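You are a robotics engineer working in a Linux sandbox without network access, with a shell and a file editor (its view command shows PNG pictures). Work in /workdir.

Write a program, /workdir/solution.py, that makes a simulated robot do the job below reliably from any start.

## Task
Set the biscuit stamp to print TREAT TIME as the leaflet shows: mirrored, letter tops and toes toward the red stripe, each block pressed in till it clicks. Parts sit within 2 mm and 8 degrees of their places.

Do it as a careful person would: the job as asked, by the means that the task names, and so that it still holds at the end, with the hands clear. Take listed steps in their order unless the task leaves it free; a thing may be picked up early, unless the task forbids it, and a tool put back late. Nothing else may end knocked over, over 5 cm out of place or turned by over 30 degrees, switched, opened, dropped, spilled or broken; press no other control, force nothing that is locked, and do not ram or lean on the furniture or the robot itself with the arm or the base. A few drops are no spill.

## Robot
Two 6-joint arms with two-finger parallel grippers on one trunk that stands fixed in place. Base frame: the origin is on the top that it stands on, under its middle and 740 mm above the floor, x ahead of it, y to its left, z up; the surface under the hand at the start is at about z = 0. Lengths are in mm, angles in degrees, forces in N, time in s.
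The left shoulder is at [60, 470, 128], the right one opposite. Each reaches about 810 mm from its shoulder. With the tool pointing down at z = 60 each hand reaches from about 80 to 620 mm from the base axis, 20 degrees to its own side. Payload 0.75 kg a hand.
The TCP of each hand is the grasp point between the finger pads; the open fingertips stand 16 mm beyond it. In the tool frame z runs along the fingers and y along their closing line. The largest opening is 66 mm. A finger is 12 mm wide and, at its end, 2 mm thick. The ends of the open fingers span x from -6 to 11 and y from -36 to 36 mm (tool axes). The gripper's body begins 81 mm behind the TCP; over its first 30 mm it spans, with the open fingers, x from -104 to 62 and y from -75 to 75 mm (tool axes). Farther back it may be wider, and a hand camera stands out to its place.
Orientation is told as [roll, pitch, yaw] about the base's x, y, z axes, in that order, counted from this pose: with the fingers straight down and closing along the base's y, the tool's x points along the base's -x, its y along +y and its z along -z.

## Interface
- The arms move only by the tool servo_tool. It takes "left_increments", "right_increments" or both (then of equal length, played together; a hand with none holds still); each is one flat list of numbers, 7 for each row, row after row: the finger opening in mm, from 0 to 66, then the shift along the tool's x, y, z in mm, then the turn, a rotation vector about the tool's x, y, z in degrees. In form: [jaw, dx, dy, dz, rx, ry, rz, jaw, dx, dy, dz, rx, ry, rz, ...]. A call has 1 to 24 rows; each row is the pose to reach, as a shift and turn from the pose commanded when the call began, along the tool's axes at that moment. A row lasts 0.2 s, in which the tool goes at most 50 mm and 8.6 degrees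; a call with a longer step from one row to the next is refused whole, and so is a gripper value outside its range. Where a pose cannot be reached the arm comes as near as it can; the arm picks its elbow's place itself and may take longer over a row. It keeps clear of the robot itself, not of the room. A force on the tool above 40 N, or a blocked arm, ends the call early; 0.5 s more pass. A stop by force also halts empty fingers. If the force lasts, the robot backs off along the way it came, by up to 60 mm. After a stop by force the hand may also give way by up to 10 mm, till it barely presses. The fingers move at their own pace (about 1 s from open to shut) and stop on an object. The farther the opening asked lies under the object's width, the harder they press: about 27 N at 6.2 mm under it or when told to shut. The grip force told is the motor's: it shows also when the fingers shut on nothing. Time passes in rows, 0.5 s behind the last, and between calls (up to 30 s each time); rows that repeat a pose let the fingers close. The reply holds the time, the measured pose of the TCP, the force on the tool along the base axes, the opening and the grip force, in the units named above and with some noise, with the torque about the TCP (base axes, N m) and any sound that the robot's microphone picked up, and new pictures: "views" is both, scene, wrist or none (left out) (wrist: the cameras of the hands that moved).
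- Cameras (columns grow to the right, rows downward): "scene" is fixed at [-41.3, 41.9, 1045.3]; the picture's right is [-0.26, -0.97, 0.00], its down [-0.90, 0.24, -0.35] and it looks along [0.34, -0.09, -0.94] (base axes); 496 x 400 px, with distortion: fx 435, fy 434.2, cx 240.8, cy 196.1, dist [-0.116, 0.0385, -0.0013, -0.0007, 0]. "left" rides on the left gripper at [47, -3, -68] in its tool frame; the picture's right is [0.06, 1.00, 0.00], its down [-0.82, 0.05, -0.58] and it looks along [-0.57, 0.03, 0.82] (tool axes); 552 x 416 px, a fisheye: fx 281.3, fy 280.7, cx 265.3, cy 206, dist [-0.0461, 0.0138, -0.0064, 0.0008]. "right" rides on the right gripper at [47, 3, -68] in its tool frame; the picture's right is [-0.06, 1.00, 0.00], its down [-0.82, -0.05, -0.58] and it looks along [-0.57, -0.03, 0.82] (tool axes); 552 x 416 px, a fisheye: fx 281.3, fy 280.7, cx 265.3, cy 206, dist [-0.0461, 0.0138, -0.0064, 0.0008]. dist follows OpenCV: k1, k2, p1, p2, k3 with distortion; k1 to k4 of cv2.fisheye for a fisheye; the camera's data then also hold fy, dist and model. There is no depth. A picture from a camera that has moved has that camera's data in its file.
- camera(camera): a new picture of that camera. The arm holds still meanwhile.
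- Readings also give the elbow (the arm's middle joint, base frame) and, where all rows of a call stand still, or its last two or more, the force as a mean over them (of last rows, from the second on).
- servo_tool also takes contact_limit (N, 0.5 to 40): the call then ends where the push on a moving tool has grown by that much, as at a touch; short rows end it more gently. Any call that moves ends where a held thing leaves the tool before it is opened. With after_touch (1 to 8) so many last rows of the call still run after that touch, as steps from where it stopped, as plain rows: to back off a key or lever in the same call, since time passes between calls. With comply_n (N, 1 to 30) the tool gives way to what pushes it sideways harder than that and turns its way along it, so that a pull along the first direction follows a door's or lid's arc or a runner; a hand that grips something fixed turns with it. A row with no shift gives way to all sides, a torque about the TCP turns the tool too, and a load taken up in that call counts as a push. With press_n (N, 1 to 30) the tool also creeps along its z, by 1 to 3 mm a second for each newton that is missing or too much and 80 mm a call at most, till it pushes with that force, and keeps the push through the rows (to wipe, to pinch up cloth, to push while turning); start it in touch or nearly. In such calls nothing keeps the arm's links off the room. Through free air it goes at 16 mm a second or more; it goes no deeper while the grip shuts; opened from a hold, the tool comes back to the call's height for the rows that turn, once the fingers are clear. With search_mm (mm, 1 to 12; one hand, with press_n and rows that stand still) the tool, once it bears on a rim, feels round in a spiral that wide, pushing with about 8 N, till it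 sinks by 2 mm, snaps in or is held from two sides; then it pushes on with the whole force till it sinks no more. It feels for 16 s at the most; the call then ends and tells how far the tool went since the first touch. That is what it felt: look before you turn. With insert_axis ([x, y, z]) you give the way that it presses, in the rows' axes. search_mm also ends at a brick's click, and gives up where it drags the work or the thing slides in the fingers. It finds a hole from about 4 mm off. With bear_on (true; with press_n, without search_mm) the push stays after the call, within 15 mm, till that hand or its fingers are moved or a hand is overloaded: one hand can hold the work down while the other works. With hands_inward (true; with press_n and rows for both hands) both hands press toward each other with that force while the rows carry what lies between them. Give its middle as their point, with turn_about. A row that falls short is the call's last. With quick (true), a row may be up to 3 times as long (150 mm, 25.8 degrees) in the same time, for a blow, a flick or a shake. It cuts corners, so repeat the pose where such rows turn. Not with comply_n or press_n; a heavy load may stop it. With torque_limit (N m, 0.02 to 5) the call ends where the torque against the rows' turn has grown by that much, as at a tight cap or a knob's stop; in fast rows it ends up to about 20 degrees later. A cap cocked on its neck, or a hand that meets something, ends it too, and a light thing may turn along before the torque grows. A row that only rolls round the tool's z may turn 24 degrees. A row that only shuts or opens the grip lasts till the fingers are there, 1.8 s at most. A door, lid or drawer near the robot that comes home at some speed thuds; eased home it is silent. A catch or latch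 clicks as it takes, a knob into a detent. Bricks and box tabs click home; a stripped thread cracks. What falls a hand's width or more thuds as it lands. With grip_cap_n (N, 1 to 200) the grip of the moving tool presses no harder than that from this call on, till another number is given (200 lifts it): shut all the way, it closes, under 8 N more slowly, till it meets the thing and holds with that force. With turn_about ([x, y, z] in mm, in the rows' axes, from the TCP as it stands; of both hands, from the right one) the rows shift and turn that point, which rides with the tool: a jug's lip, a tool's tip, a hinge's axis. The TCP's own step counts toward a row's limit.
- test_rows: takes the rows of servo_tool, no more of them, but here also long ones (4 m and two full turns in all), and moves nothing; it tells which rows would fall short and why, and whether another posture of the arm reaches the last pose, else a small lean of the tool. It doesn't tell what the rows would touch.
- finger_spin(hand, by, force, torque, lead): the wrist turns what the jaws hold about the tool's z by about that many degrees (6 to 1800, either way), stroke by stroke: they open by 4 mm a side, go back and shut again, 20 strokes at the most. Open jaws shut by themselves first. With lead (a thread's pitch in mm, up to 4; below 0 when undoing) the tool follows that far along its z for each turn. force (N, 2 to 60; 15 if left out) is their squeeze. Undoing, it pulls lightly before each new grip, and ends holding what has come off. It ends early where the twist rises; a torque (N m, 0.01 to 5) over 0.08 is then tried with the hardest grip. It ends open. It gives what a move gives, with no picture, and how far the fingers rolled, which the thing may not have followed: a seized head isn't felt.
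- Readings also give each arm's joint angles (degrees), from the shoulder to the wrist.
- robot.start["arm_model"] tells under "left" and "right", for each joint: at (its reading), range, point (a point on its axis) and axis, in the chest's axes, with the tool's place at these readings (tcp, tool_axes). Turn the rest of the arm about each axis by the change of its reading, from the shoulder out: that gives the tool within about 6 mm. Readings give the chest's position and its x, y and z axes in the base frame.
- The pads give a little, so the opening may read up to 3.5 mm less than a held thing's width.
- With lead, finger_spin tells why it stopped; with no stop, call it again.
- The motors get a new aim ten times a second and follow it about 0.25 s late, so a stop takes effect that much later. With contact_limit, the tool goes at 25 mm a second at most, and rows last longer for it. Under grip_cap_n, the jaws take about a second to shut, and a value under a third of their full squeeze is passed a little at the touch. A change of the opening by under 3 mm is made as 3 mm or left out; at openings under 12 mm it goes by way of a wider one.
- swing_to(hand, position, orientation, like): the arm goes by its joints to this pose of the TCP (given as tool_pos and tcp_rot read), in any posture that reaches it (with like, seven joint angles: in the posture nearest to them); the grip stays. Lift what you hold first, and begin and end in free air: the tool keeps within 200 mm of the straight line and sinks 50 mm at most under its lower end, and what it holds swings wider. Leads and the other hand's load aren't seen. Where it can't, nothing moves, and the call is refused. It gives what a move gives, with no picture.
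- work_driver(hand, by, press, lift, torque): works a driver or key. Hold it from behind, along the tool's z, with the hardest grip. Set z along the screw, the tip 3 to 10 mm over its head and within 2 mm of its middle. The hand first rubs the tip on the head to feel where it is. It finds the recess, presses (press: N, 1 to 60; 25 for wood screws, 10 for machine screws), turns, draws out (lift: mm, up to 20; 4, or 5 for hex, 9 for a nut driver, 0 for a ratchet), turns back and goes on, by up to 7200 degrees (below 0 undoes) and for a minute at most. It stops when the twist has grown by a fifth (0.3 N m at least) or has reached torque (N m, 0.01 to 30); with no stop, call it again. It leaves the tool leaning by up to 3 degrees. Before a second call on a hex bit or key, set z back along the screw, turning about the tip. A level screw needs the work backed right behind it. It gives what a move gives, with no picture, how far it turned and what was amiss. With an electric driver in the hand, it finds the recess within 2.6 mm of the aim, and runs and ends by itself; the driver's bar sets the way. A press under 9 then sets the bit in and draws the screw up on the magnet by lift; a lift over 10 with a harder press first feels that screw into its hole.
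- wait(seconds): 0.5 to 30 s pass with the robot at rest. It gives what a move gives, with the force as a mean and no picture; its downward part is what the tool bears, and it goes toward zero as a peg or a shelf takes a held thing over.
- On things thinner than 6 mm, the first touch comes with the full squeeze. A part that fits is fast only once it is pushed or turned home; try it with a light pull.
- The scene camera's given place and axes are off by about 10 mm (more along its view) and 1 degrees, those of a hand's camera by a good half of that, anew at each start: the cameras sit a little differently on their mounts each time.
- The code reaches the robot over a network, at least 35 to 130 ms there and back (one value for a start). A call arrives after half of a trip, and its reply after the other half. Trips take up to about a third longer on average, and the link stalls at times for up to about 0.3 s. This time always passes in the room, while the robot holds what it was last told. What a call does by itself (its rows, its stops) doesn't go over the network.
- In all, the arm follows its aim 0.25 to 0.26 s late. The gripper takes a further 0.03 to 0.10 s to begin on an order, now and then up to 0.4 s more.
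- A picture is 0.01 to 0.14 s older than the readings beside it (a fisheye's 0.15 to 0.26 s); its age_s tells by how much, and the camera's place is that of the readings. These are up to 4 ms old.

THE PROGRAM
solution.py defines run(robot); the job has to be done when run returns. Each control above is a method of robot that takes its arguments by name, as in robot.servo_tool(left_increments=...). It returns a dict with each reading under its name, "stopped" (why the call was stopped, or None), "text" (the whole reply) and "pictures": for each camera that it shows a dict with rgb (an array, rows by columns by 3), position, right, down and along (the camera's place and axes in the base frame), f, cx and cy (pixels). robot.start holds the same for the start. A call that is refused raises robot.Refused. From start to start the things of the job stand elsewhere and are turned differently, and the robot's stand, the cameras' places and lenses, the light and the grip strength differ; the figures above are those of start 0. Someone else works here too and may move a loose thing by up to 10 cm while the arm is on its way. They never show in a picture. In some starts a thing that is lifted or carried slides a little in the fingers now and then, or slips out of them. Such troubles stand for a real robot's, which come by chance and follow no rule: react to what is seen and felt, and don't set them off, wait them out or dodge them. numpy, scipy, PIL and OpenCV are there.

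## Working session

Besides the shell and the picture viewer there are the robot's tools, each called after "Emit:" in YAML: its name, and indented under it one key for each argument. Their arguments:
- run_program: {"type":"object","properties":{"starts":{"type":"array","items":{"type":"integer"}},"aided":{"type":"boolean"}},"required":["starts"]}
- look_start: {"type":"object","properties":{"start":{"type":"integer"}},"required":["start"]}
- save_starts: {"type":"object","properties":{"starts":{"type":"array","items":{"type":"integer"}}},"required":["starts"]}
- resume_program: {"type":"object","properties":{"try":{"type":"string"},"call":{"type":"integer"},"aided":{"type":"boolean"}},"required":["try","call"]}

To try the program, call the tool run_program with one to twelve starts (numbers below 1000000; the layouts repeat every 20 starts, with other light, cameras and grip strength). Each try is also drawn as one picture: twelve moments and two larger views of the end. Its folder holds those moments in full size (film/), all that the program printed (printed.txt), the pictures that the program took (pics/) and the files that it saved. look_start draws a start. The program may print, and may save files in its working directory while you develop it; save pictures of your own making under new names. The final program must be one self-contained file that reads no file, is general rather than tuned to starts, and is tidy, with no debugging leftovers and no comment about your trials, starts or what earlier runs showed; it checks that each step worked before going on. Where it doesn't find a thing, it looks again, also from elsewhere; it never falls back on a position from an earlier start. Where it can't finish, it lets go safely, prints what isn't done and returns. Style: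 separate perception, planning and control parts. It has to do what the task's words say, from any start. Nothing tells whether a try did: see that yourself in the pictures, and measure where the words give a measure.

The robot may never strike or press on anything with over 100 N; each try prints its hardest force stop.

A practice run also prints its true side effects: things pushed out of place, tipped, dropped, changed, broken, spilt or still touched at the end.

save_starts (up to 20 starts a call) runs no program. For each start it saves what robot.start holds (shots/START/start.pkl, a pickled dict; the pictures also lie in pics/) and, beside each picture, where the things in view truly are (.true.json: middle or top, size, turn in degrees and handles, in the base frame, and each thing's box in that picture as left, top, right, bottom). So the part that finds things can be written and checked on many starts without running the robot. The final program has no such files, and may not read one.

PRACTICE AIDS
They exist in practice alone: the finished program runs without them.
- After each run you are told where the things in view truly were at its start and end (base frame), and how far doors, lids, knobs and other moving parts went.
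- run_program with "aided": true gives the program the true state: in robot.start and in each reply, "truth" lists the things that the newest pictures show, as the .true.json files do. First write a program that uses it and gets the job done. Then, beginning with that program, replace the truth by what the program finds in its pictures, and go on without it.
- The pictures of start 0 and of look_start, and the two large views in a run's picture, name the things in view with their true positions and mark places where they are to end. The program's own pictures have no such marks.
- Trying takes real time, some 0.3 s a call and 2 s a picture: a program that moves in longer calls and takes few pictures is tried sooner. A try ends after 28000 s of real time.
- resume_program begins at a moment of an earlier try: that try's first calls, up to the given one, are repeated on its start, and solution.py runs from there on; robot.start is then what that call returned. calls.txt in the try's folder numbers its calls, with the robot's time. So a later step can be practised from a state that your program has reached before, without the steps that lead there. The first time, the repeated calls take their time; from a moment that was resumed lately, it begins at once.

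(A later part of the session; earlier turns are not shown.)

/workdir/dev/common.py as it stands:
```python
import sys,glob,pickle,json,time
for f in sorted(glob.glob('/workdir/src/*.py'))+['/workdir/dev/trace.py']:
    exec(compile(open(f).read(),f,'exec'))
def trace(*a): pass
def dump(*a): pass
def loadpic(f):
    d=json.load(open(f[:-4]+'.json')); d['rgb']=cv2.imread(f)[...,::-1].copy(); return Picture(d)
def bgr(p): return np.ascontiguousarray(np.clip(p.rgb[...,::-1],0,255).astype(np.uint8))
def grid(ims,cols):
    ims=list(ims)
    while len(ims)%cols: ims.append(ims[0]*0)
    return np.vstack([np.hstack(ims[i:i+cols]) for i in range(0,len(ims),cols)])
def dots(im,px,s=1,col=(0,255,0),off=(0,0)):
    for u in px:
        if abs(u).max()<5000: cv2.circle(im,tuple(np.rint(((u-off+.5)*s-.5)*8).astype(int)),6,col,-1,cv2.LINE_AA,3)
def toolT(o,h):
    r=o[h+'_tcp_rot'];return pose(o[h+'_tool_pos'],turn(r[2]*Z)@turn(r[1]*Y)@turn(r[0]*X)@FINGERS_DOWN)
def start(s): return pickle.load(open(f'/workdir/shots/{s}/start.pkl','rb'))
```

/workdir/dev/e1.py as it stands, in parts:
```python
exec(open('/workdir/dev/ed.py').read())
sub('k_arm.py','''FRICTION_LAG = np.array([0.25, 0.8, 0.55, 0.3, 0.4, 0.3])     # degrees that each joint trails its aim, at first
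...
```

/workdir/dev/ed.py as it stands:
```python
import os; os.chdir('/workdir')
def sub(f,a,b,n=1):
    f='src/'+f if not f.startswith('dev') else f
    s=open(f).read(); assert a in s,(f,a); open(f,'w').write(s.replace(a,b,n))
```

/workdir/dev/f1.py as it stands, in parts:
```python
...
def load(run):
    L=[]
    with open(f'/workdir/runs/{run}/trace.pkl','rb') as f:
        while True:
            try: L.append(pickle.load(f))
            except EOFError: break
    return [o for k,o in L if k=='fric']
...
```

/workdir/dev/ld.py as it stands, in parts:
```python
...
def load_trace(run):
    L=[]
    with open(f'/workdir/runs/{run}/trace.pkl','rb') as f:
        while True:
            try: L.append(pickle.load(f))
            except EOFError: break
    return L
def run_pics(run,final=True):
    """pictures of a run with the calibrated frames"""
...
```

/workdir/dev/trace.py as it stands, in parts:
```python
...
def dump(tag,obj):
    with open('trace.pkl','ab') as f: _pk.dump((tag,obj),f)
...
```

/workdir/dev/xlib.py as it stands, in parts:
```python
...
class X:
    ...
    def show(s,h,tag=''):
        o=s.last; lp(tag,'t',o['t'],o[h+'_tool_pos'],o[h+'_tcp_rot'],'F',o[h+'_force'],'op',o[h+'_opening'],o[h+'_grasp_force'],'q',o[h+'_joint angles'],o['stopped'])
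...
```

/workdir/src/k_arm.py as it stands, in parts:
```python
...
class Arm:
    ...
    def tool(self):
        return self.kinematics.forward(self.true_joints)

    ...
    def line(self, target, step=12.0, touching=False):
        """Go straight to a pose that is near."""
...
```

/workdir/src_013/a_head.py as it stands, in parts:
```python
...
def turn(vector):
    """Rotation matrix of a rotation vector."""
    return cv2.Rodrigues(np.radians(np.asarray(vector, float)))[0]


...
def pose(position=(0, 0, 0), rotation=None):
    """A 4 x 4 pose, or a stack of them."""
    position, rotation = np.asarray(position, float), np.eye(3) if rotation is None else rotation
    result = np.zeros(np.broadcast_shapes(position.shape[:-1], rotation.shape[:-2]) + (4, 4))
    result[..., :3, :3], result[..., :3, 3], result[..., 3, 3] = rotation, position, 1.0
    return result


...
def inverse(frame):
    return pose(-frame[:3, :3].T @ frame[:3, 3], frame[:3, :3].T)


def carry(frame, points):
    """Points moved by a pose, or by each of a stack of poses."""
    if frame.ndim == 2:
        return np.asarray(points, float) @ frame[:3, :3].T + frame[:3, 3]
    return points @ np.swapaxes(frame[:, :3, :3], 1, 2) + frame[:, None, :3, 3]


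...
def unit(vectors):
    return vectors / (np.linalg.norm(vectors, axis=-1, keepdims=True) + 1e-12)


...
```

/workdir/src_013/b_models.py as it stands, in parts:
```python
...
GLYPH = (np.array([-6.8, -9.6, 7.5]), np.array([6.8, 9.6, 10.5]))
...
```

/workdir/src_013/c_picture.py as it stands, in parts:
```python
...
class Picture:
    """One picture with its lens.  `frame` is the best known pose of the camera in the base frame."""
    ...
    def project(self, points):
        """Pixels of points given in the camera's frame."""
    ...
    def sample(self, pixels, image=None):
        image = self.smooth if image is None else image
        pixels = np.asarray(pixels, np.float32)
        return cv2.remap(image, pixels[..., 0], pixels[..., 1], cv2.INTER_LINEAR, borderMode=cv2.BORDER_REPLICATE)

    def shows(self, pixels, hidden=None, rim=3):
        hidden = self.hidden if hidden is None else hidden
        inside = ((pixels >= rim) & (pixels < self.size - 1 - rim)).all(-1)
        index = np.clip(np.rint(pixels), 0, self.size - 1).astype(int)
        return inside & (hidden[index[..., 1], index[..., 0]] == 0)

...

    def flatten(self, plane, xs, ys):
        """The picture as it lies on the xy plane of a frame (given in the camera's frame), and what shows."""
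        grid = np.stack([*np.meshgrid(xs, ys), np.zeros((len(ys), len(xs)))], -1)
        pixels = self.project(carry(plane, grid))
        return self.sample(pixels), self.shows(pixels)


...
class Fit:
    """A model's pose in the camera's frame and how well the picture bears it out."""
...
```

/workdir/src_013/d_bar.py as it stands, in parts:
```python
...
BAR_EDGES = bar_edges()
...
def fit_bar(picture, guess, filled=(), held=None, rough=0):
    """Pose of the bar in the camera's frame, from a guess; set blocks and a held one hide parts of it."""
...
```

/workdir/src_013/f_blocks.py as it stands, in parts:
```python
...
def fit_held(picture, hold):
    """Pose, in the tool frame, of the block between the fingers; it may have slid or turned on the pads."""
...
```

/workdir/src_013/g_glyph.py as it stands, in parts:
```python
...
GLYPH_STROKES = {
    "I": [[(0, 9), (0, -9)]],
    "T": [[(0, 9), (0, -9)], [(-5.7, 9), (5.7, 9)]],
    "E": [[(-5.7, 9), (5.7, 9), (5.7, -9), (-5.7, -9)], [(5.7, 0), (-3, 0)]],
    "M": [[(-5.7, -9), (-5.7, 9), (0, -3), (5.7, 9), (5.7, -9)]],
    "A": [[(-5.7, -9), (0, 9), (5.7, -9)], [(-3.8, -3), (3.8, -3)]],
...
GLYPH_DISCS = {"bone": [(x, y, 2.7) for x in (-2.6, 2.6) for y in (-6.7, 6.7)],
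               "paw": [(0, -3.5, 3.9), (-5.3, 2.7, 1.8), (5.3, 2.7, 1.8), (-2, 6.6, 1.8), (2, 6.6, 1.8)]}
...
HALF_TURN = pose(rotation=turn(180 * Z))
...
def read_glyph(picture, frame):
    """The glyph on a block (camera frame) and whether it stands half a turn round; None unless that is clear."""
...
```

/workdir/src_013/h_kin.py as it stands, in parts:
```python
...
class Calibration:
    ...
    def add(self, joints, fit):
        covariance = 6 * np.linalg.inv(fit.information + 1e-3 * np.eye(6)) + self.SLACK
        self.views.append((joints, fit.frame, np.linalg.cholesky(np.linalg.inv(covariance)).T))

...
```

```bash
cd /workdir && cat > dev/g1.py <<'E'
# collect upright held pictures with their fits and glyphs
exec(open('dev/ld.py').read())
out=[]
for run in('013_start0','013_start1','013_start2','013_start4'):
    L=load_trace(run); S=[o for k,o in L if k=='state']
    P=run_pics(run)
    for p in P:
        t=p.call['reply']['t']
        s=[x for x in S if x['t']<t-0.01]
        if not s: continue
        s=s[-1]; p.state=s; p.run=run; p.t=t
        if s['grasp'] and p.opening<26 and s['grasp'][1][2,2]<-0.98:
            f=fit_held(p,s['grasp'][1]); p.held=f
            p.hidden0=p.hidden; p.hidden=p.beyond_lens
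            fr=inverse(p.frame)@p.tool@f.frame
            g=read_glyph(p,fr); p.hidden=p.hidden0
            p.glyph=g; p.blockcam=fr@HALF_TURN if g and g[1] else fr
            print(run,int(t),p.name,round(f.support,2),g,[(round(float(a),2),b,int(c)) for a,b,c in read_glyph.matches[:2]])
        del p.call
        p.rgb=p.rgb.astype(np.uint8); del p.smooth
        out.append(p)
pickle.dump([p.__dict__|({'held':p.held.__dict__} if hasattr(p,'held') else {}) for p in out],open('v/pics013.pkl','wb'))
E
python dev/g1.py | cut -c1-110 | awk 'NR%3==0'; ls -la v/pics013.pkl
```

```text
013_start0 279 189_right 0.88 ('T', False) [(0.75, 'T', 0), (0.62, 'bone', 0)]
013_start0 352 233_left 0.72 ('E', False) [(0.79, 'E', 0), (0.29, 'R', 0)]
013_start0 514 346_left 0.92 ('R', False) [(0.79, 'R', 0), (0.52, 'M', 0)]
013_start0 548 366_right 0.91 ('R', False) [(0.84, 'R', 0), (0.53, 'M', 1)]
013_start0 703 472_left 0.94 None [(0.76, 'I', 0), (0.74, 'T', 1)]
013_start0 801 534_right 0.78 ('A', False) [(0.8, 'A', 0), (0.52, 'bone', 0)]
013_start0 961 643_right 0.77 ('paw', False) [(0.74, 'paw', 0), (0.46, 'bone', 0)]
013_start1 221 133_left 0.71 ('T', False) [(0.81, 'T', 0), (0.68, 'I', 0)]
013_start1 419 253_right 0.81 ('R', False) [(0.92, 'R', 0), (0.53, 'M', 1)]
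013_start1 497 310_right 0.62 ('I', False) [(0.96, 'I', 0), (0.82, 'T', 0)]
013_start1 671 423_right 0.95 ('paw', False) [(0.93, 'paw', 0), (0.38, 'A', 1)]
013_start1 688 431_right 0.88 ('paw', False) [(0.73, 'paw', 0), (0.46, 'bone', 0)]
013_start1 697 440_right 0.79 None [(0.68, 'paw', 0), (0.46, 'bone', 0)]
013_start1 716 455_right 0.87 ('paw', False) [(0.7, 'paw', 0), (0.46, 'bone', 0)]
013_start1 723 461_right 0.88 ('paw', False) [(0.73, 'paw', 0), (0.46, 'bone', 0)]
013_start1 732 468_right 0.79 ('paw', False) [(0.78, 'paw', 0), (0.42, 'bone', 0)]
013_start1 752 485_right 0.74 None [(0.61, 'paw', 0), (0.45, 'bone', 0)]
013_start1 760 492_right 0.82 None [(0.67, 'paw', 0), (0.47, 'paw', 1)]
013_start1 830 538_left 0.98 ('paw', False) [(0.87, 'paw', 0), (0.39, 'paw', 1)]
013_start1 909 562_left 0.94 ('paw', False) [(0.91, 'paw', 0), (0.39, 'A', 1)]
013_start1 1060 651_left 0.74 ('T', False) [(0.88, 'T', 0), (0.73, 'I', 0)]
013_start1 1140 708_right 0.96 ('bone', False) [(0.93, 'bone', 0), (0.54, 'T', 1)]
013_start1 1223 758_right 0.71 ('M', False) [(0.91, 'M', 0), (0.71, 'M', 1)]
013_start1 1370 848_right 0.81 ('E', False) [(0.85, 'E', 0), (0.39, 'R', 0)]
013_start1 1403 870_right 0.9 ('paw', False) [(0.75, 'paw', 0), (0.46, 'bone', 0)]
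013_start1 1413 878_right 0.89 ('paw', False) [(0.8, 'paw', 0), (0.45, 'bone', 0)]
013_start2 239 156_right 0.61 ('bone', False) [(0.88, 'bone', 0), (0.54, 'T', 1)]
013_start2 391 259_left 0.86 ('I', False) [(0.95, 'I', 0), (0.84, 'T', 1)]
013_start2 447 299_left 0.82 None [(0.64, 'R', 0), (0.52, 'bone', 0)]
013_start2 638 420_right 0.82 ('T', False) [(0.81, 'T', 0), (0.68, 'I', 0)]
013_start2 713 470_left 0.75 ('E', False) [(0.83, 'E', 0), (0.37, 'R', 0)]
013_start2 940 609_left 0.7 ('M', False) [(0.8, 'M', 0), (0.66, 'M', 1)]
013_start4 216 140_right 0.73 None [(0.61, 'M', 0), (0.48, 'R', 0)]
013_start4 327 225_right 0.76 ('paw', False) [(0.87, 'paw', 0), (0.43, 'bone', 0)]
013_start4 452 313_left 0.86 None [(0.78, 'T', 0), (0.76, 'I', 0)]
013_start4 587 409_left 0.87 ('E', False) [(0.84, 'E', 0), (0.38, 'R', 0)]
013_start4 673 463_right 0.6 ('bone', False) [(0.84, 'bone', 0), (0.51, 'T', 1)]
013_start4 719 484_right 0.87 ('bone', False) [(0.87, 'bone', 0), (0.54, 'T', 1)]
013_start4 730 492_right 0.89 ('bone', False) [(0.85, 'bone', 0), (0.5, 'T', 1)]
013_start4 744 502_right 0.91 ('bone', False) [(0.83, 'bone', 0), (0.46, 'T', 1)]
013_start4 754 510_right 0.95 ('bone', False) [(0.91, 'bone', 0), (0.52, 'T', 0)]
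013_start4 767 521_right 0.91 ('bone', False) [(0.89, 'bone', 0), (0.51, 'T', 0)]
013_start4 889 595_right 0.85 None [(0.51, 'A', 0), (0.46, 'bone', 0)]
013_start4 1047 698_right 0.86 ('paw', False) [(0.86, 'paw', 0), (0.45, 'bone', 0)]
-rw-r--r-- 1 agent agent 809782232 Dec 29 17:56 v/pics013.pkl
```

```bash
cd /workdir && cat >> dev/ld.py <<'E'
def saved_pics(f='/workdir/v/pics013.pkl'):
    out=[]
    for d in pickle.load(open(f,'rb')):
        p=Picture.__new__(Picture); p.__dict__.update(d)
        if 'held' in d: h=Fit(None); h.__dict__.update(d['held']); p.held=h
        out.append(p)
    return out
def wake(p):
    p.rgb=p.rgb.astype(np.float32); p.smooth=cv2.GaussianBlur(p.rgb,(0,0),.7); return p
E
cat > dev/g2.py <<'E'
exec(open('dev/ld.py').read())
P=[p for p in saved_pics() if getattr(p,'glyph',None) and p.held.support>.8]
cell=0.1; half=np.array([95,130]); ims=[]
for name in GLYPH_STROKES:
    S=[wake(p) for p in P if p.glyph[0]==name]
    S.sort(key=lambda p:-p.held.support)
    seen=set(); T=[]
    for p in S:
        if p.run not in seen or len(S)<5: T.append(p); seen.add(p.run)
    T=(T+S)[:3]
    row=[]
    for p in T:
        p.smooth=p.rgb
        flat,_=p.flatten(p.blockcam@pose(GLYPH[1][2]*Z),*(np.arange(-n,n+1)*cell for n in half))
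        im=np.ascontiguousarray(np.clip(flat[::-1,:,::-1]*1.2,0,255).astype(np.uint8))
        px=lambda a:tuple(int(v) for v in np.rint((np.array(a)*[1,-1]/cell+half)*8))
        for s in GLYPH_STROKES[name]:
            for a,b in zip(s,s[1:]): cv2.line(im,px(a),px(b),(0,255,0),1,cv2.LINE_AA,3)
        for x,y,r in GLYPH_DISCS.get(name,()): cv2.circle(im,px((x,y)),int(r/cell*8),(0,255,0),1,cv2.LINE_AA,3)
        cv2.putText(im,str(inverse(p.blockcam)[:3,3].round()),(2,12),0,.4,(255,255,0))
        row.append(im)
    ims.append(row+[row[0]*0]*(3-len(row)))
cv2.imwrite('v/g.png',grid([r[i] for i in range(3) for r in ims],8))
E
python dev/g2.py
```

```text
Traceback (most recent call last):
  File "/workdir/dev/g2.py", line 22, in <module>
    ims.append(row+[row[0]*0]*(3-len(row)))
                    ~~~^^^
IndexError: list index out of range
```

View /workdir/v/g.png

```text
The path /workdir/v/g.png does not exist. Please provide a valid path.
```

```bash
cd /workdir && sed -i 's/p.held.support>.8\]/p.held.support>.7]/' dev/g2.py && python dev/g2.py
```

```text
(no output)
```

View /workdir/v/g.png

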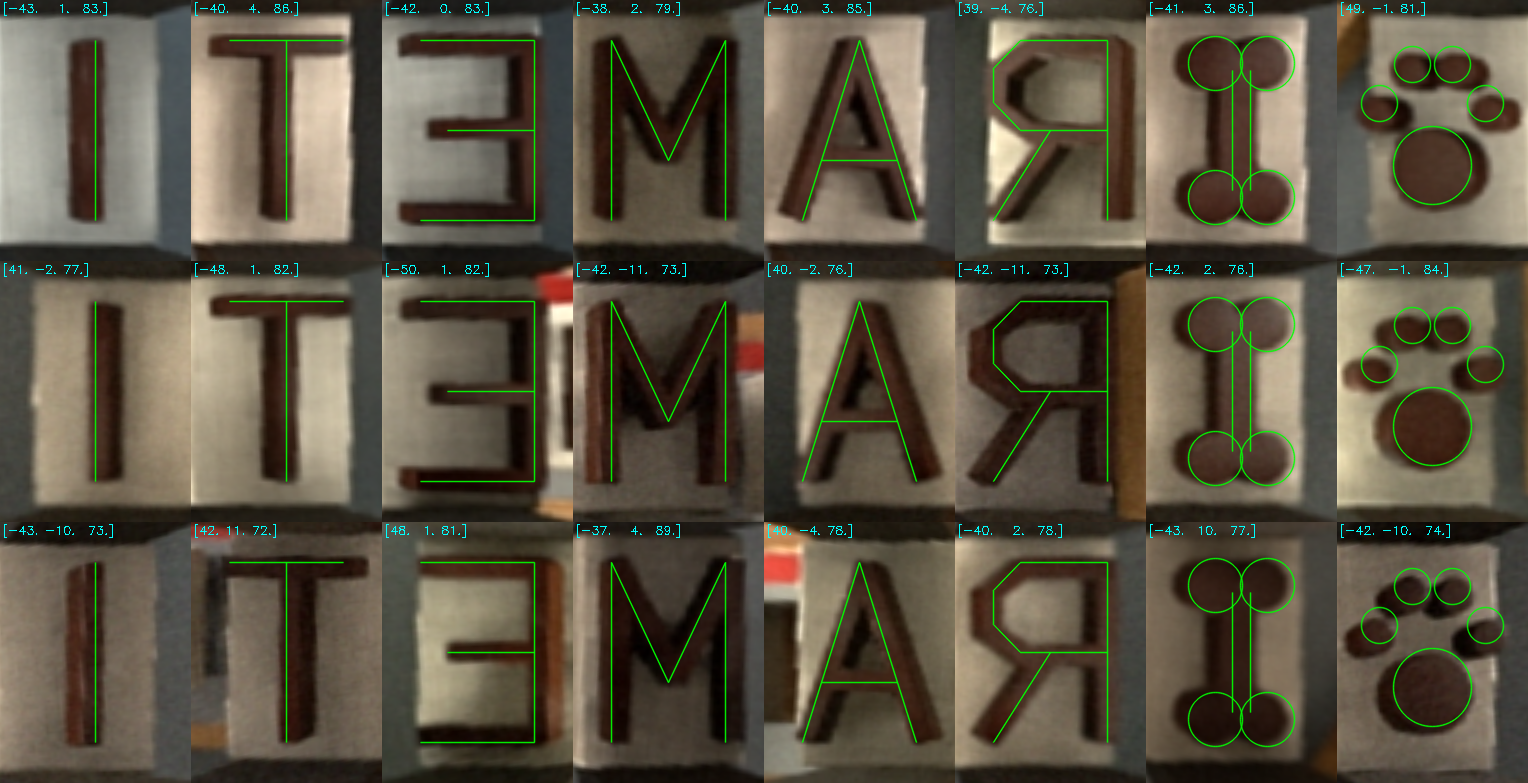

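```bash
cd /workdir && cat > dev/g3.py <<'E'
exec(open('dev/ld.py').read())
from scipy.optimize import minimize
P=[wake(p) for p in saved_pics() if getattr(p,'glyph',None) and p.held.support>.7]
cell=0.25; half=np.array([30,44]); play=8
def shapes(name,v):
    w,W,H,ext=v[:4]
    S={"I":[[(0,H),(0,-H)]],"T":[[(0,H),(0,-H)],[(-W,H),(W,H)]],"E":[[(-W,H),(W,H),(W,-H),(-W,-H)],[(W,0),(-W/2,0)]],
       "M":[[(-W,-H),(-W,H),(0,-H/3),(W,H),(W,-H)]],"A":[[(-W,-H),(0,H),(W,-H)],[(-W*2/3,-H/3),(W*2/3,-H/3)]],
       "R":[[(W,-H),(W,H),(-W/2,H),(-W,H*2/3),(-W,H/3),(-W/2,0),(W,0)],[(0,0),(-W,-H)]]}
    out=[]
    circle=np.array([[np.cos(a),np.sin(a)] for a in np.linspace(0,2*np.pi,20,endpoint=False)])
    if name=='bone':
        a,x,y,r=v[5:9]; out=[np.array([(a,y),(-a,y),(-a,-y),(a,-y)])]+[circle*r+(i*x,j*y) for i in(1,-1) for j in(1,-1)]
    elif name=='paw':
        y0,r0,x1,y1,x2,y2,r=v[5:12]; out=[circle*r0+(0,y0)]+[circle*r+(i*x,y) for i in(1,-1) for x,y in((x1,y1),(x2,y2))]
    else:
        for s in S[name]:
            for a,b in zip(s,s[1:]):
                a,b=np.array(a,float),np.array(b,float); d=unit(b-a); n=d[::-1]*[1,-1]*w/2; a=a-d*ext; b=b+d*ext
                out.append(np.array([a+n,b+n,b-n,a-n]))
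    return out
def render(name,v,eye):
    fine=cell/8; im=np.zeros(8*(2*half[::-1]+1),np.uint8); gain=(eye[2]-7.5)/(eye[2]-7.5-v[4])
    for s in shapes(name,v):
        pts=np.vstack([s,eye[:2]+(s-eye[:2])*gain])/fine+8*half+3.5
        cv2.fillConvexPoly(im,cv2.convexHull(np.rint(pts*16).astype(np.int32)),255,cv2.LINE_8,4)
    return cv2.GaussianBlur(cv2.resize(im,None,fx=1/8,fy=1/8,interpolation=cv2.INTER_AREA).astype(np.float32),(0,0),.35/cell)
D={}
for p in P:
    flat,_=p.flatten(p.blockcam@pose(7.5*Z),*(np.arange(-n,n+1)*cell for n in half+play)); g=flat[...,1]
    dark=np.clip((0.85-g/np.percentile(g[play:-play,play:-play],90))/0.5,0,1).astype(np.float32)
    D.setdefault(p.glyph[0],[]).append((dark,inverse(p.blockcam)[:3,3]))
def score(names,v,show=False):
    r=[]
    for n in names:
        s=[];sh=[]
        for dark,eye in D[n][::max(1,len(D[n])//7)]:
            m=cv2.matchTemplate(dark,render(n,v,eye),cv2.TM_CCOEFF_NORMED); m=cv2.resize(m,None,fx=4,fy=4,interpolation=cv2.INTER_CUBIC); s.append(m.max())
            o=((np.array(np.unravel_index(m.argmax(),m.shape))[::-1]+.5)/4-.5-play)*cell; sh.append(o*[np.sign(eye[0]),1])
        r.append(np.mean(s))
        if show: print(n,np.round(s,2),'shift',np.mean(sh,0),np.std(sh,0))
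    return -np.mean(r)
def opt(names,v,free):
    v=np.array(v,float)
    for st in(.4,.2,.1,.1,.05):
        for i in free:
            b=score(names,v)
            for d in(st,-st):
                while True:
                    u=v.copy(); u[i]+=d; s=score(names,u)
                    if s<b: b,v=s,u
                    else: break
    print(v); score(names,v,True); return v
v=opt('ITEMAR',[1.8,6,9,0,3],range(5))
opt(['bone'],list(v)+[1.7,2.6,6.7,2.7],range(5,9))
opt(['paw'],list(v)+[-3.5,3.9,5.5,2.3,2.1,6,1.8],range(5,12))
E
python dev/g3.py
```

```text
[2.5  5.3  8.8  0.45 2.5 ]
I [0.97 0.97 0.97] shift [-0.01 -0.11] [0.16 0.03]
T [0.86 0.96 0.92 0.95 0.95 0.97 0.92 0.91] shift [-0.01 -0.15] [0.54 0.11]
E [0.9  0.85 0.9  0.97 0.89 0.96 0.9  0.93 0.93 0.91 0.95 0.94] shift [-0.03 -0.04] [0.4  0.12]
M [0.89 0.95 0.94 0.89 0.91] shift [-0.62 -0.01] [0.3  0.13]
A [0.9  0.89 0.93] shift [ 0.47 -0.07] [0.09 0.12]
R [0.83 0.85 0.87 0.86 0.94 0.94] shift [ 0.47 -0.22] [0.38 0.07]
[2.5  5.3  8.8  0.45 2.5  2.15 2.3  6.95 3.05]
bone [0.96 0.97 0.93 0.97 0.93 0.93 0.95 0.97 0.97] shift [-0.14  0.09] [0.39 0.1 ]
[ 2.5   5.3   8.8   0.45  2.5  -3.75  4.3   5.25  1.85  2.2   6.    2.  ]
paw [0.94 0.91 0.94 0.88 0.96 0.89 0.97 0.95] shift [-0.17 -0.27] [0.28 0.07]
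```

```bash
cd /workdir && cat > dev/b1.py <<'E'
exec(open('dev/ld.py').read())
P=saved_pics()
B=[]
for p in P:
    w=p.state['world']
    d=carry(inverse(w['bar']),p.tool[:3,3])
    if abs(d[0])<108 and abs(d[1])<8 and d[2]<62 and p.tool[2,2]<-.98: B.append(p)
pickle.dump([p.__dict__|({'held':p.held.__dict__} if hasattr(p,'held') else {}) for p in B],open('v/bar013.pkl','wb'))
H=[p for p in P if hasattr(p,'held')]
pickle.dump([p.__dict__|({'held':p.held.__dict__} if hasattr(p,'held') else {}) for p in H],open('v/held013.pkl','wb'))
print(len(B),len(H))
ims=[]
for p in B:
    if len(p.state['world']['filled'])>=7 and len(ims)<6 and p.opening<26 and p.run in('013_start0','013_start1'):
        wake(p); w=p.state['world']; im=cv2.resize(bgr(p),None,fx=1,fy=1)
        f=fit_bar(p,inverse(p.frame)@w['bar'],w['filled'],p.blockcam)
        dots(im,p.project(carry(f.frame,BAR_EDGES.points))); cv2.putText(im,f'{p.run} {p.t} {f.support:.2f} {f.count}',(5,15),0,.5,(0,255,255)); ims.append(im)
cv2.imwrite('v/b.png',grid(ims,3))
E
python dev/b1.py; rm v/pics013.pkl
```

```text
110 134
```

View /workdir/v/b.png

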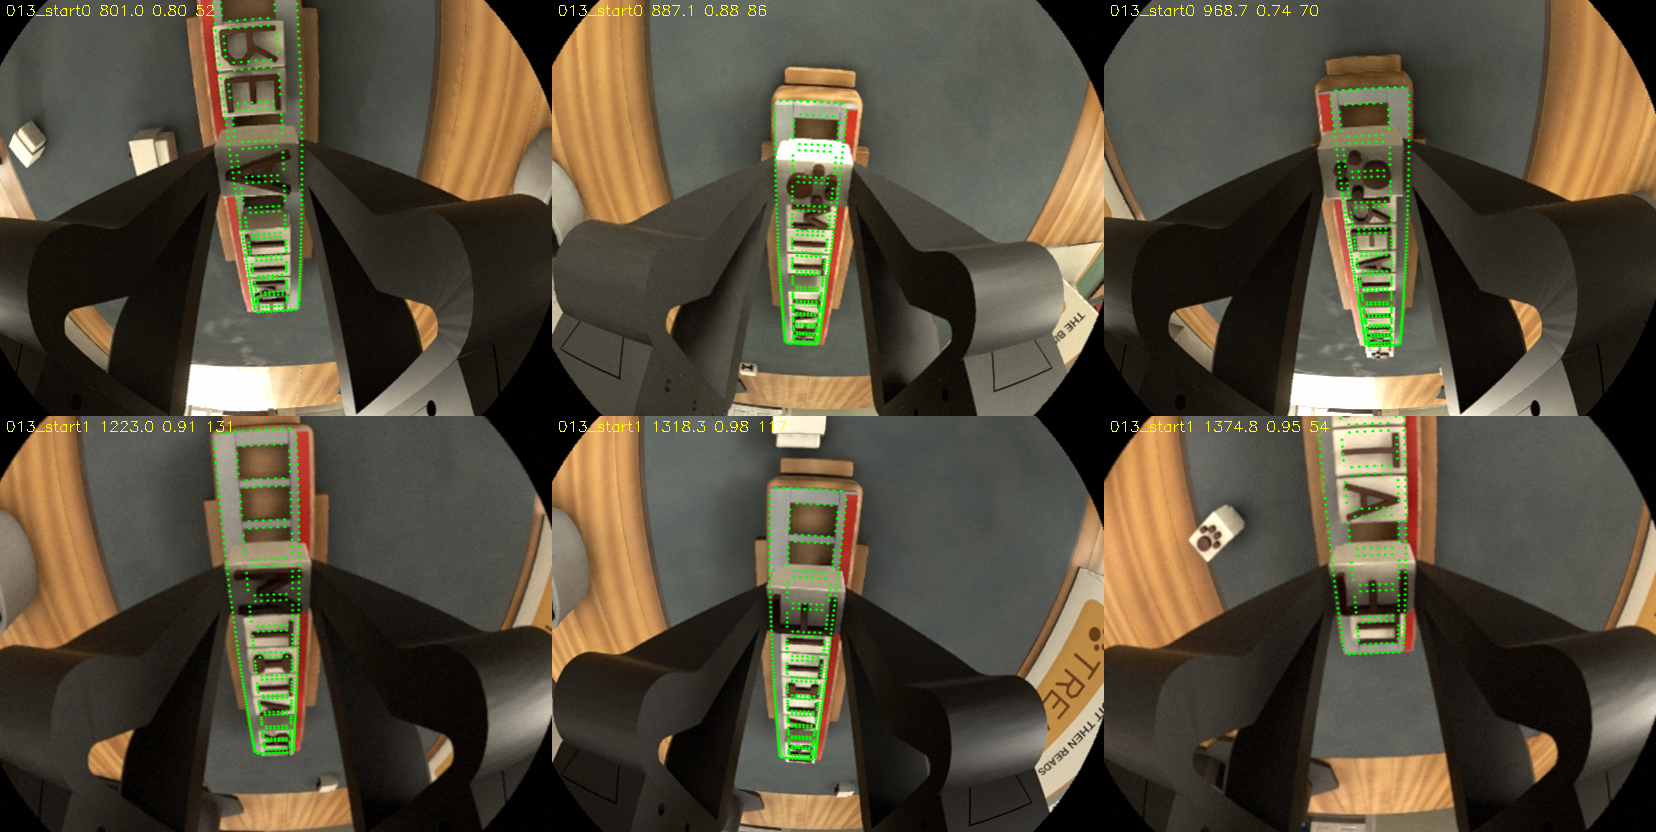

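```bash
cd /workdir && cat > src/g_glyph.py <<'E'
# ---- the glyphs -------------------------------------------------------------

def strokes(*lines, width=2.2):
    """The bars that make up lines through points of a letter's grid."""
    bars = []
    for line in lines:
        points = np.array(line) * [2.7, 2.95]
        for a, b in zip(points, points[1:]):
            beyond, aside = unit(b - a) * 0.45, unit(b - a)[::-1] * [1, -1] * width / 2
            bars.append(np.array([a - beyond + aside, a - beyond - aside, b + beyond - aside, b + beyond + aside]))
    return bars


def discs(*circles):
    angles = np.linspace(0, 2 * np.pi, 20, endpoint=False)
    return [np.c_[x + radius * np.cos(angles), y + radius * np.sin(angles)] for x, y, radius in circles]


# Convex parts of the glyphs as they stand on the blocks (mirrored), top toward +y.
GLYPHS = {
    "I": strokes([(0, 3), (0, -3)]),
    "T": strokes([(0, 3), (0, -3)], [(-2, 3), (2, 3)]),
    "E": strokes([(-2, 3), (2, 3), (2, -3), (-2, -3)], [(2, 0), (-1, 0)]),
    "M": strokes([(-2, -3), (-2, 3), (0, -1), (2, 3), (2, -3)]),
    "A": strokes([(-2, -3), (0, 3), (2, -3)], [(-1.33, -1), (1.33, -1)]),
    "R": strokes([(2, -3), (2, 3), (-1, 3), (-2, 2), (-2, 1), (-1, 0), (2, 0)], [(0, 0), (-2, -3)]),
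    "bone": strokes([(0, 2), (0, -2)], width=4.0) + discs(*itertools.product((-2.3, 2.3), (-6.9, 6.9), [2.95])),
    "paw": discs((0, -3.9, 4.2), (-5.2, 1.7, 1.9), (5.2, 1.7, 1.9), (-2.2, 5.85, 1.9), (2.2, 5.85, 1.9))}
SYMMETRIC = ("I", "bone")
HALF_TURN = pose(rotation=turn(180 * Z))
CELL, FACE = 0.25, np.array([30, 44])     # the grid on which a block's face is looked at, and its half size in cells


def glyph_image(name, eye):
    """What a raised glyph hides of the head's top, seen from an eye in the block's frame."""
    image = np.zeros(4 * (2 * FACE[::-1] + 1), np.uint8)
    gain = (eye[2] - GLYPH[0][2]) / (eye[2] - GLYPH[1][2])
    for part in GLYPHS[name]:
        points = 4 * (np.vstack([part, eye[:2] + (part - eye[:2]) * gain]) / CELL + FACE) + 1.5
        cv2.fillConvexPoly(image, cv2.convexHull(np.rint(16 * points).astype(np.int32)), 255, shift=4)
    image = cv2.resize(image, None, fx=0.25, fy=0.25, interpolation=cv2.INTER_AREA)
    return cv2.GaussianBlur(image.astype(np.float32), (0, 0), 0.35 / CELL)


def match_glyphs(picture, frame, names, play, hidden=None):
    """For a block (camera frame): how well each glyph fits its face, and with what shift; nothing if that doesn't show."""
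    eye, rim = inverse(frame)[:3, 3], int(play / CELL)
    flat, shown = picture.flatten(frame @ pose(GLYPH[0][2] * Z), *(np.arange(-n, n + 1) * CELL for n in FACE + rim), hidden)
    if eye[2] < 0.55 * np.linalg.norm(eye) or shown[rim:-rim, rim:-rim].mean() < 0.9:
        return []
    green = flat[..., 1]
    dark = np.clip((0.85 - green / (np.percentile(green[rim:-rim, rim:-rim], 90) + 1e-3)) / 0.5, 0, 1).astype(np.float32)
    matches = []
    for name in names:
        match = cv2.matchTemplate(dark, glyph_image(name, eye), cv2.TM_CCOEFF_NORMED)
        _, score, _, place = cv2.minMaxLoc(cv2.resize(match, None, fx=4, fy=4, interpolation=cv2.INTER_CUBIC))
        matches.append((score, name, ((np.array(place) + 0.5) / 4 - 0.5 - rim) * CELL))
    return matches


def read_glyph(picture, frame, hidden=None, play=1.5):
    """The glyph on a block (camera frame) and whether it stands half a turn round; None unless that is clear."""
    matches = [(score, name, False) for score, name, _ in match_glyphs(picture, frame, GLYPHS, play, hidden)]
    matches += [(score, name, True) for score, name, _ in
                match_glyphs(picture, frame @ HALF_TURN, set(GLYPHS) - set(SYMMETRIC), play, hidden)]
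    matches.sort(reverse=True)
    read_glyph.matches = matches
    return matches[0][1:] if matches and matches[0][0] > 0.72 and matches[0][0] - matches[1][0] > 0.08 else None


def find_mark(picture, frame, name, play, hidden=None):
    """The pixel of the middle of a block's face, told by its glyph, or None."""
    for score, _, shift in match_glyphs(picture, frame, [name], play, hidden):
        if score > 0.75 and np.abs(shift).max() < play - CELL:
            return picture.project(carry(frame, np.r_[shift, GLYPH[0][2]]))
    return None


E
cat > dev/e2.py <<'E'
exec(open('/workdir/dev/ed.py').read())
sub('c_picture.py','def flatten(self, plane, xs, ys):','def flatten(self, plane, xs, ys, hidden=None):')
sub('c_picture.py','return self.sample(pixels), self.shows(pixels)','return self.sample(pixels), self.shows(pixels, hidden)')
E
python dev/e2.py; cat > dev/g4.py <<'E'
exec(open('dev/ld.py').read())
P=[wake(p) for p in saved_pics('v/held013.pkl')]
R={}
for p in P:
    g=read_glyph(p,p.blockcam,p.beyond_lens,2.5); m=read_glyph.matches
    fr=p.blockcam@HALF_TURN if m[0][2] else p.blockcam
    s=match_glyphs(p,fr,[m[0][1]],3,p.beyond_lens)[0]
    R.setdefault(m[0][1],[]).append((m[0][0],m[0][0]-m[1][0],s[2][0]*np.sign(inverse(fr)[0,3]),s[2][1],p.held.support))
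    if g is None or p.glyph and g[0]!=p.glyph[0]: print(p.run,p.t,p.glyph,[(round(a,2),b,c) for a,b,c in m[:2]],p.held.support)
for n,v in R.items():
    v=np.array(v); print(n,len(v),'score',np.percentile(v[:,0],[0,50]),'margin',np.percentile(v[:,1],[0,50]),'shift',np.median(v[:,2:4],0),v[:,2:4].std(0))
E
python dev/g4.py
```

```text
013_start0 411.1 None [(0.68, 'M', False), (0.62, 'M', True)] 0.776595744680851
013_start0 703.2 None [(0.84, 'I', False), (0.8, 'T', True)] 0.9358974358974359
013_start1 424.9 None [(0.62, 'R', False), (0.54, 'bone', False)] 0.7307692307692307
013_start4 276.2 None [(0.72, 'T', False), (0.61, 'bone', False)] 0.7659574468085106
013_start4 452.7 None [(0.84, 'T', False), (0.83, 'I', False)] 0.8589743589743589
013_start4 888.6 None [(0.67, 'A', False), (0.54, 'bone', False)] 0.8205128205128205
013_start4 889.7 None [(0.69, 'A', False), (0.55, 'bone', False)] 0.8461538461538461
E 16 score [0.76 0.89] margin [0.33 0.53] shift [-0.06 -0.12] [0.44 0.14]
T 21 score [0.72 0.91] margin [0.01 0.17] shift [ 0.16 -0.22] [0.51 0.1 ]
M 8 score [0.68 0.89] margin [0.06 0.16] shift [-0.62  0.  ] [0.49 0.16]
R 8 score [0.62 0.84] margin [0.07 0.26] shift [ 0.44 -0.34] [0.51 0.09]
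I 7 score [0.84 0.97] margin [0.04 0.1 ] shift [ 0.16 -0.09] [0.43 0.14]
A 8 score [0.67 0.85] margin [0.13 0.32] shift [ 0.53 -0.22] [0.34 0.14]
paw 45 score [0.79 0.89] margin [0.27 0.39] shift [-0.09 -0.16] [0.32 0.09]
bone 21 score [0.9  0.95] margin [0.3  0.35] shift [-0.16  0.16] [0.6 0.1]
```

```bash
cd /workdir && cat > dev/g5.py <<'E'
exec(open('dev/ld.py').read())
P=[wake(p) for p in saved_pics('v/held013.pkl') if round(p.t,1) in(411.1,703.2,424.9,276.2,452.7,888.6,447.1,216.4,752.0,968.7)]
rows=[[],[],[],[]]
for p in P:
    flat,_=p.flatten(p.blockcam@pose(7.5*Z),*(np.arange(-n,n+1)*CELL for n in FACE+8)); g=flat[...,1]
    d=np.clip((0.85-g/np.percentile(g[8:-8,8:-8],90))/0.5,0,1)
    red=np.log((flat[...,0]+4)/(flat[...,1]+4)); red=np.clip((red-np.percentile(red[8:-8,8:-8],25))/.3,0,1)
    lg=np.log(g+4); lg=np.clip((np.percentile(lg[8:-8,8:-8],90)-lg)/2,0,1)
    for r,im in zip(rows,(flat[...,::-1]*1.3,*[np.dstack([x*255]*3) for x in(d,red,lg)])): r.append(cv2.resize(np.clip(im,0,255).astype(np.uint8),None,fx=2,fy=2))
cv2.imwrite('v/g.png',np.vstack([np.hstack(r) for r in rows]))
E
python dev/g5.py
```

```text
(no output)
```

View /workdir/v/g.png

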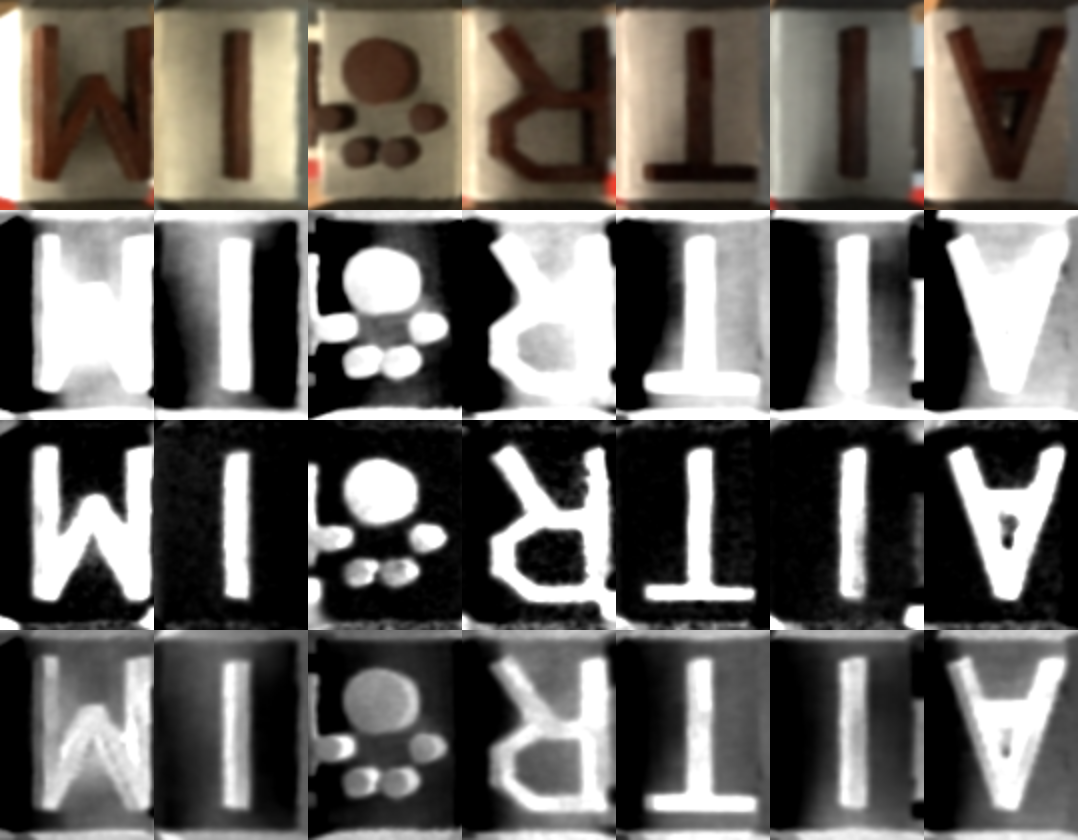

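```bash
cd /workdir && python - <<'E'
s=open('dev/g3.py').read()
s=s.replace('''    dark=np.clip((0.85-g/np.percentile(g[play:-play,play:-play],90))/0.5,0,1).astype(np.float32)''','''    red=np.log((flat[...,0]+4)/(flat[...,1]+4)); lo,hi=np.percentile(red[play:-play,play:-play],(25,93)); dark=np.clip((red-lo)/(0.7*(hi-lo)),0,1).astype(np.float32)''')
s=s.replace("[1.8,6,9,0,3],range(5)","[1.8,5.5,9,0,3],range(4)")
open('dev/g3.py','w').write(s)
E
python dev/g3.py
```

```text
Traceback (most recent call last):
  File "/workdir/dev/g3.py", line 3, in <module>
    P=[wake(p) for p in saved_pics() if getattr(p,'glyph',None) and p.held.support>.7]
                        ~~~~~~~~~~^^
  File "<string>", line 31, in saved_pics
FileNotFoundError: [Errno 2] No such file or directory: '/workdir/v/pics013.pkl'
```

```bash
cd /workdir && sed -i "s#saved_pics()#saved_pics('v/held013.pkl')#" dev/g3.py && python dev/g3.py
```

```text
[1.65 5.8  8.6  0.3  3.  ]
I [0.99 0.99 1.  ] shift [ 0.11 -0.09] [0.06 0.05]
T [0.98 0.98 0.96 0.99 0.98 0.99 0.98 0.99] shift [-0.05  0.01] [0.46 0.1 ]
E [0.97 0.98 0.99 0.99 0.95 0.95 0.97 0.97 0.97 0.99 0.99 0.99] shift [-0.28 -0.04] [0.35 0.14]
M [0.98 0.98 0.97 0.96 0.93] shift [-0.66 -0.01] [0.39 0.13]
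A [0.95 0.95 0.97] shift [ 0.34 -0.14] [0.05 0.03]
R [0.96 0.93 0.95 0.93 0.97 0.98] shift [ 0.21 -0.11] [0.26 0.03]
[1.65 5.8  8.6  0.3  3.   1.6  2.25 6.75 2.6 ]
bone [0.95 0.98 0.98 0.98 0.99 1.   1.   1.   1.  ] shift [-0.08  0.07] [0.36 0.08]
[ 1.65  5.8   8.6   0.3   3.   -3.7   3.8   5.65  1.9   2.2   6.05  1.5 ]
paw [0.99 0.98 0.97 0.97 0.97 0.99 0.97 0.99] shift [-0.02 -0.3 ] [0.22 0.09]
```

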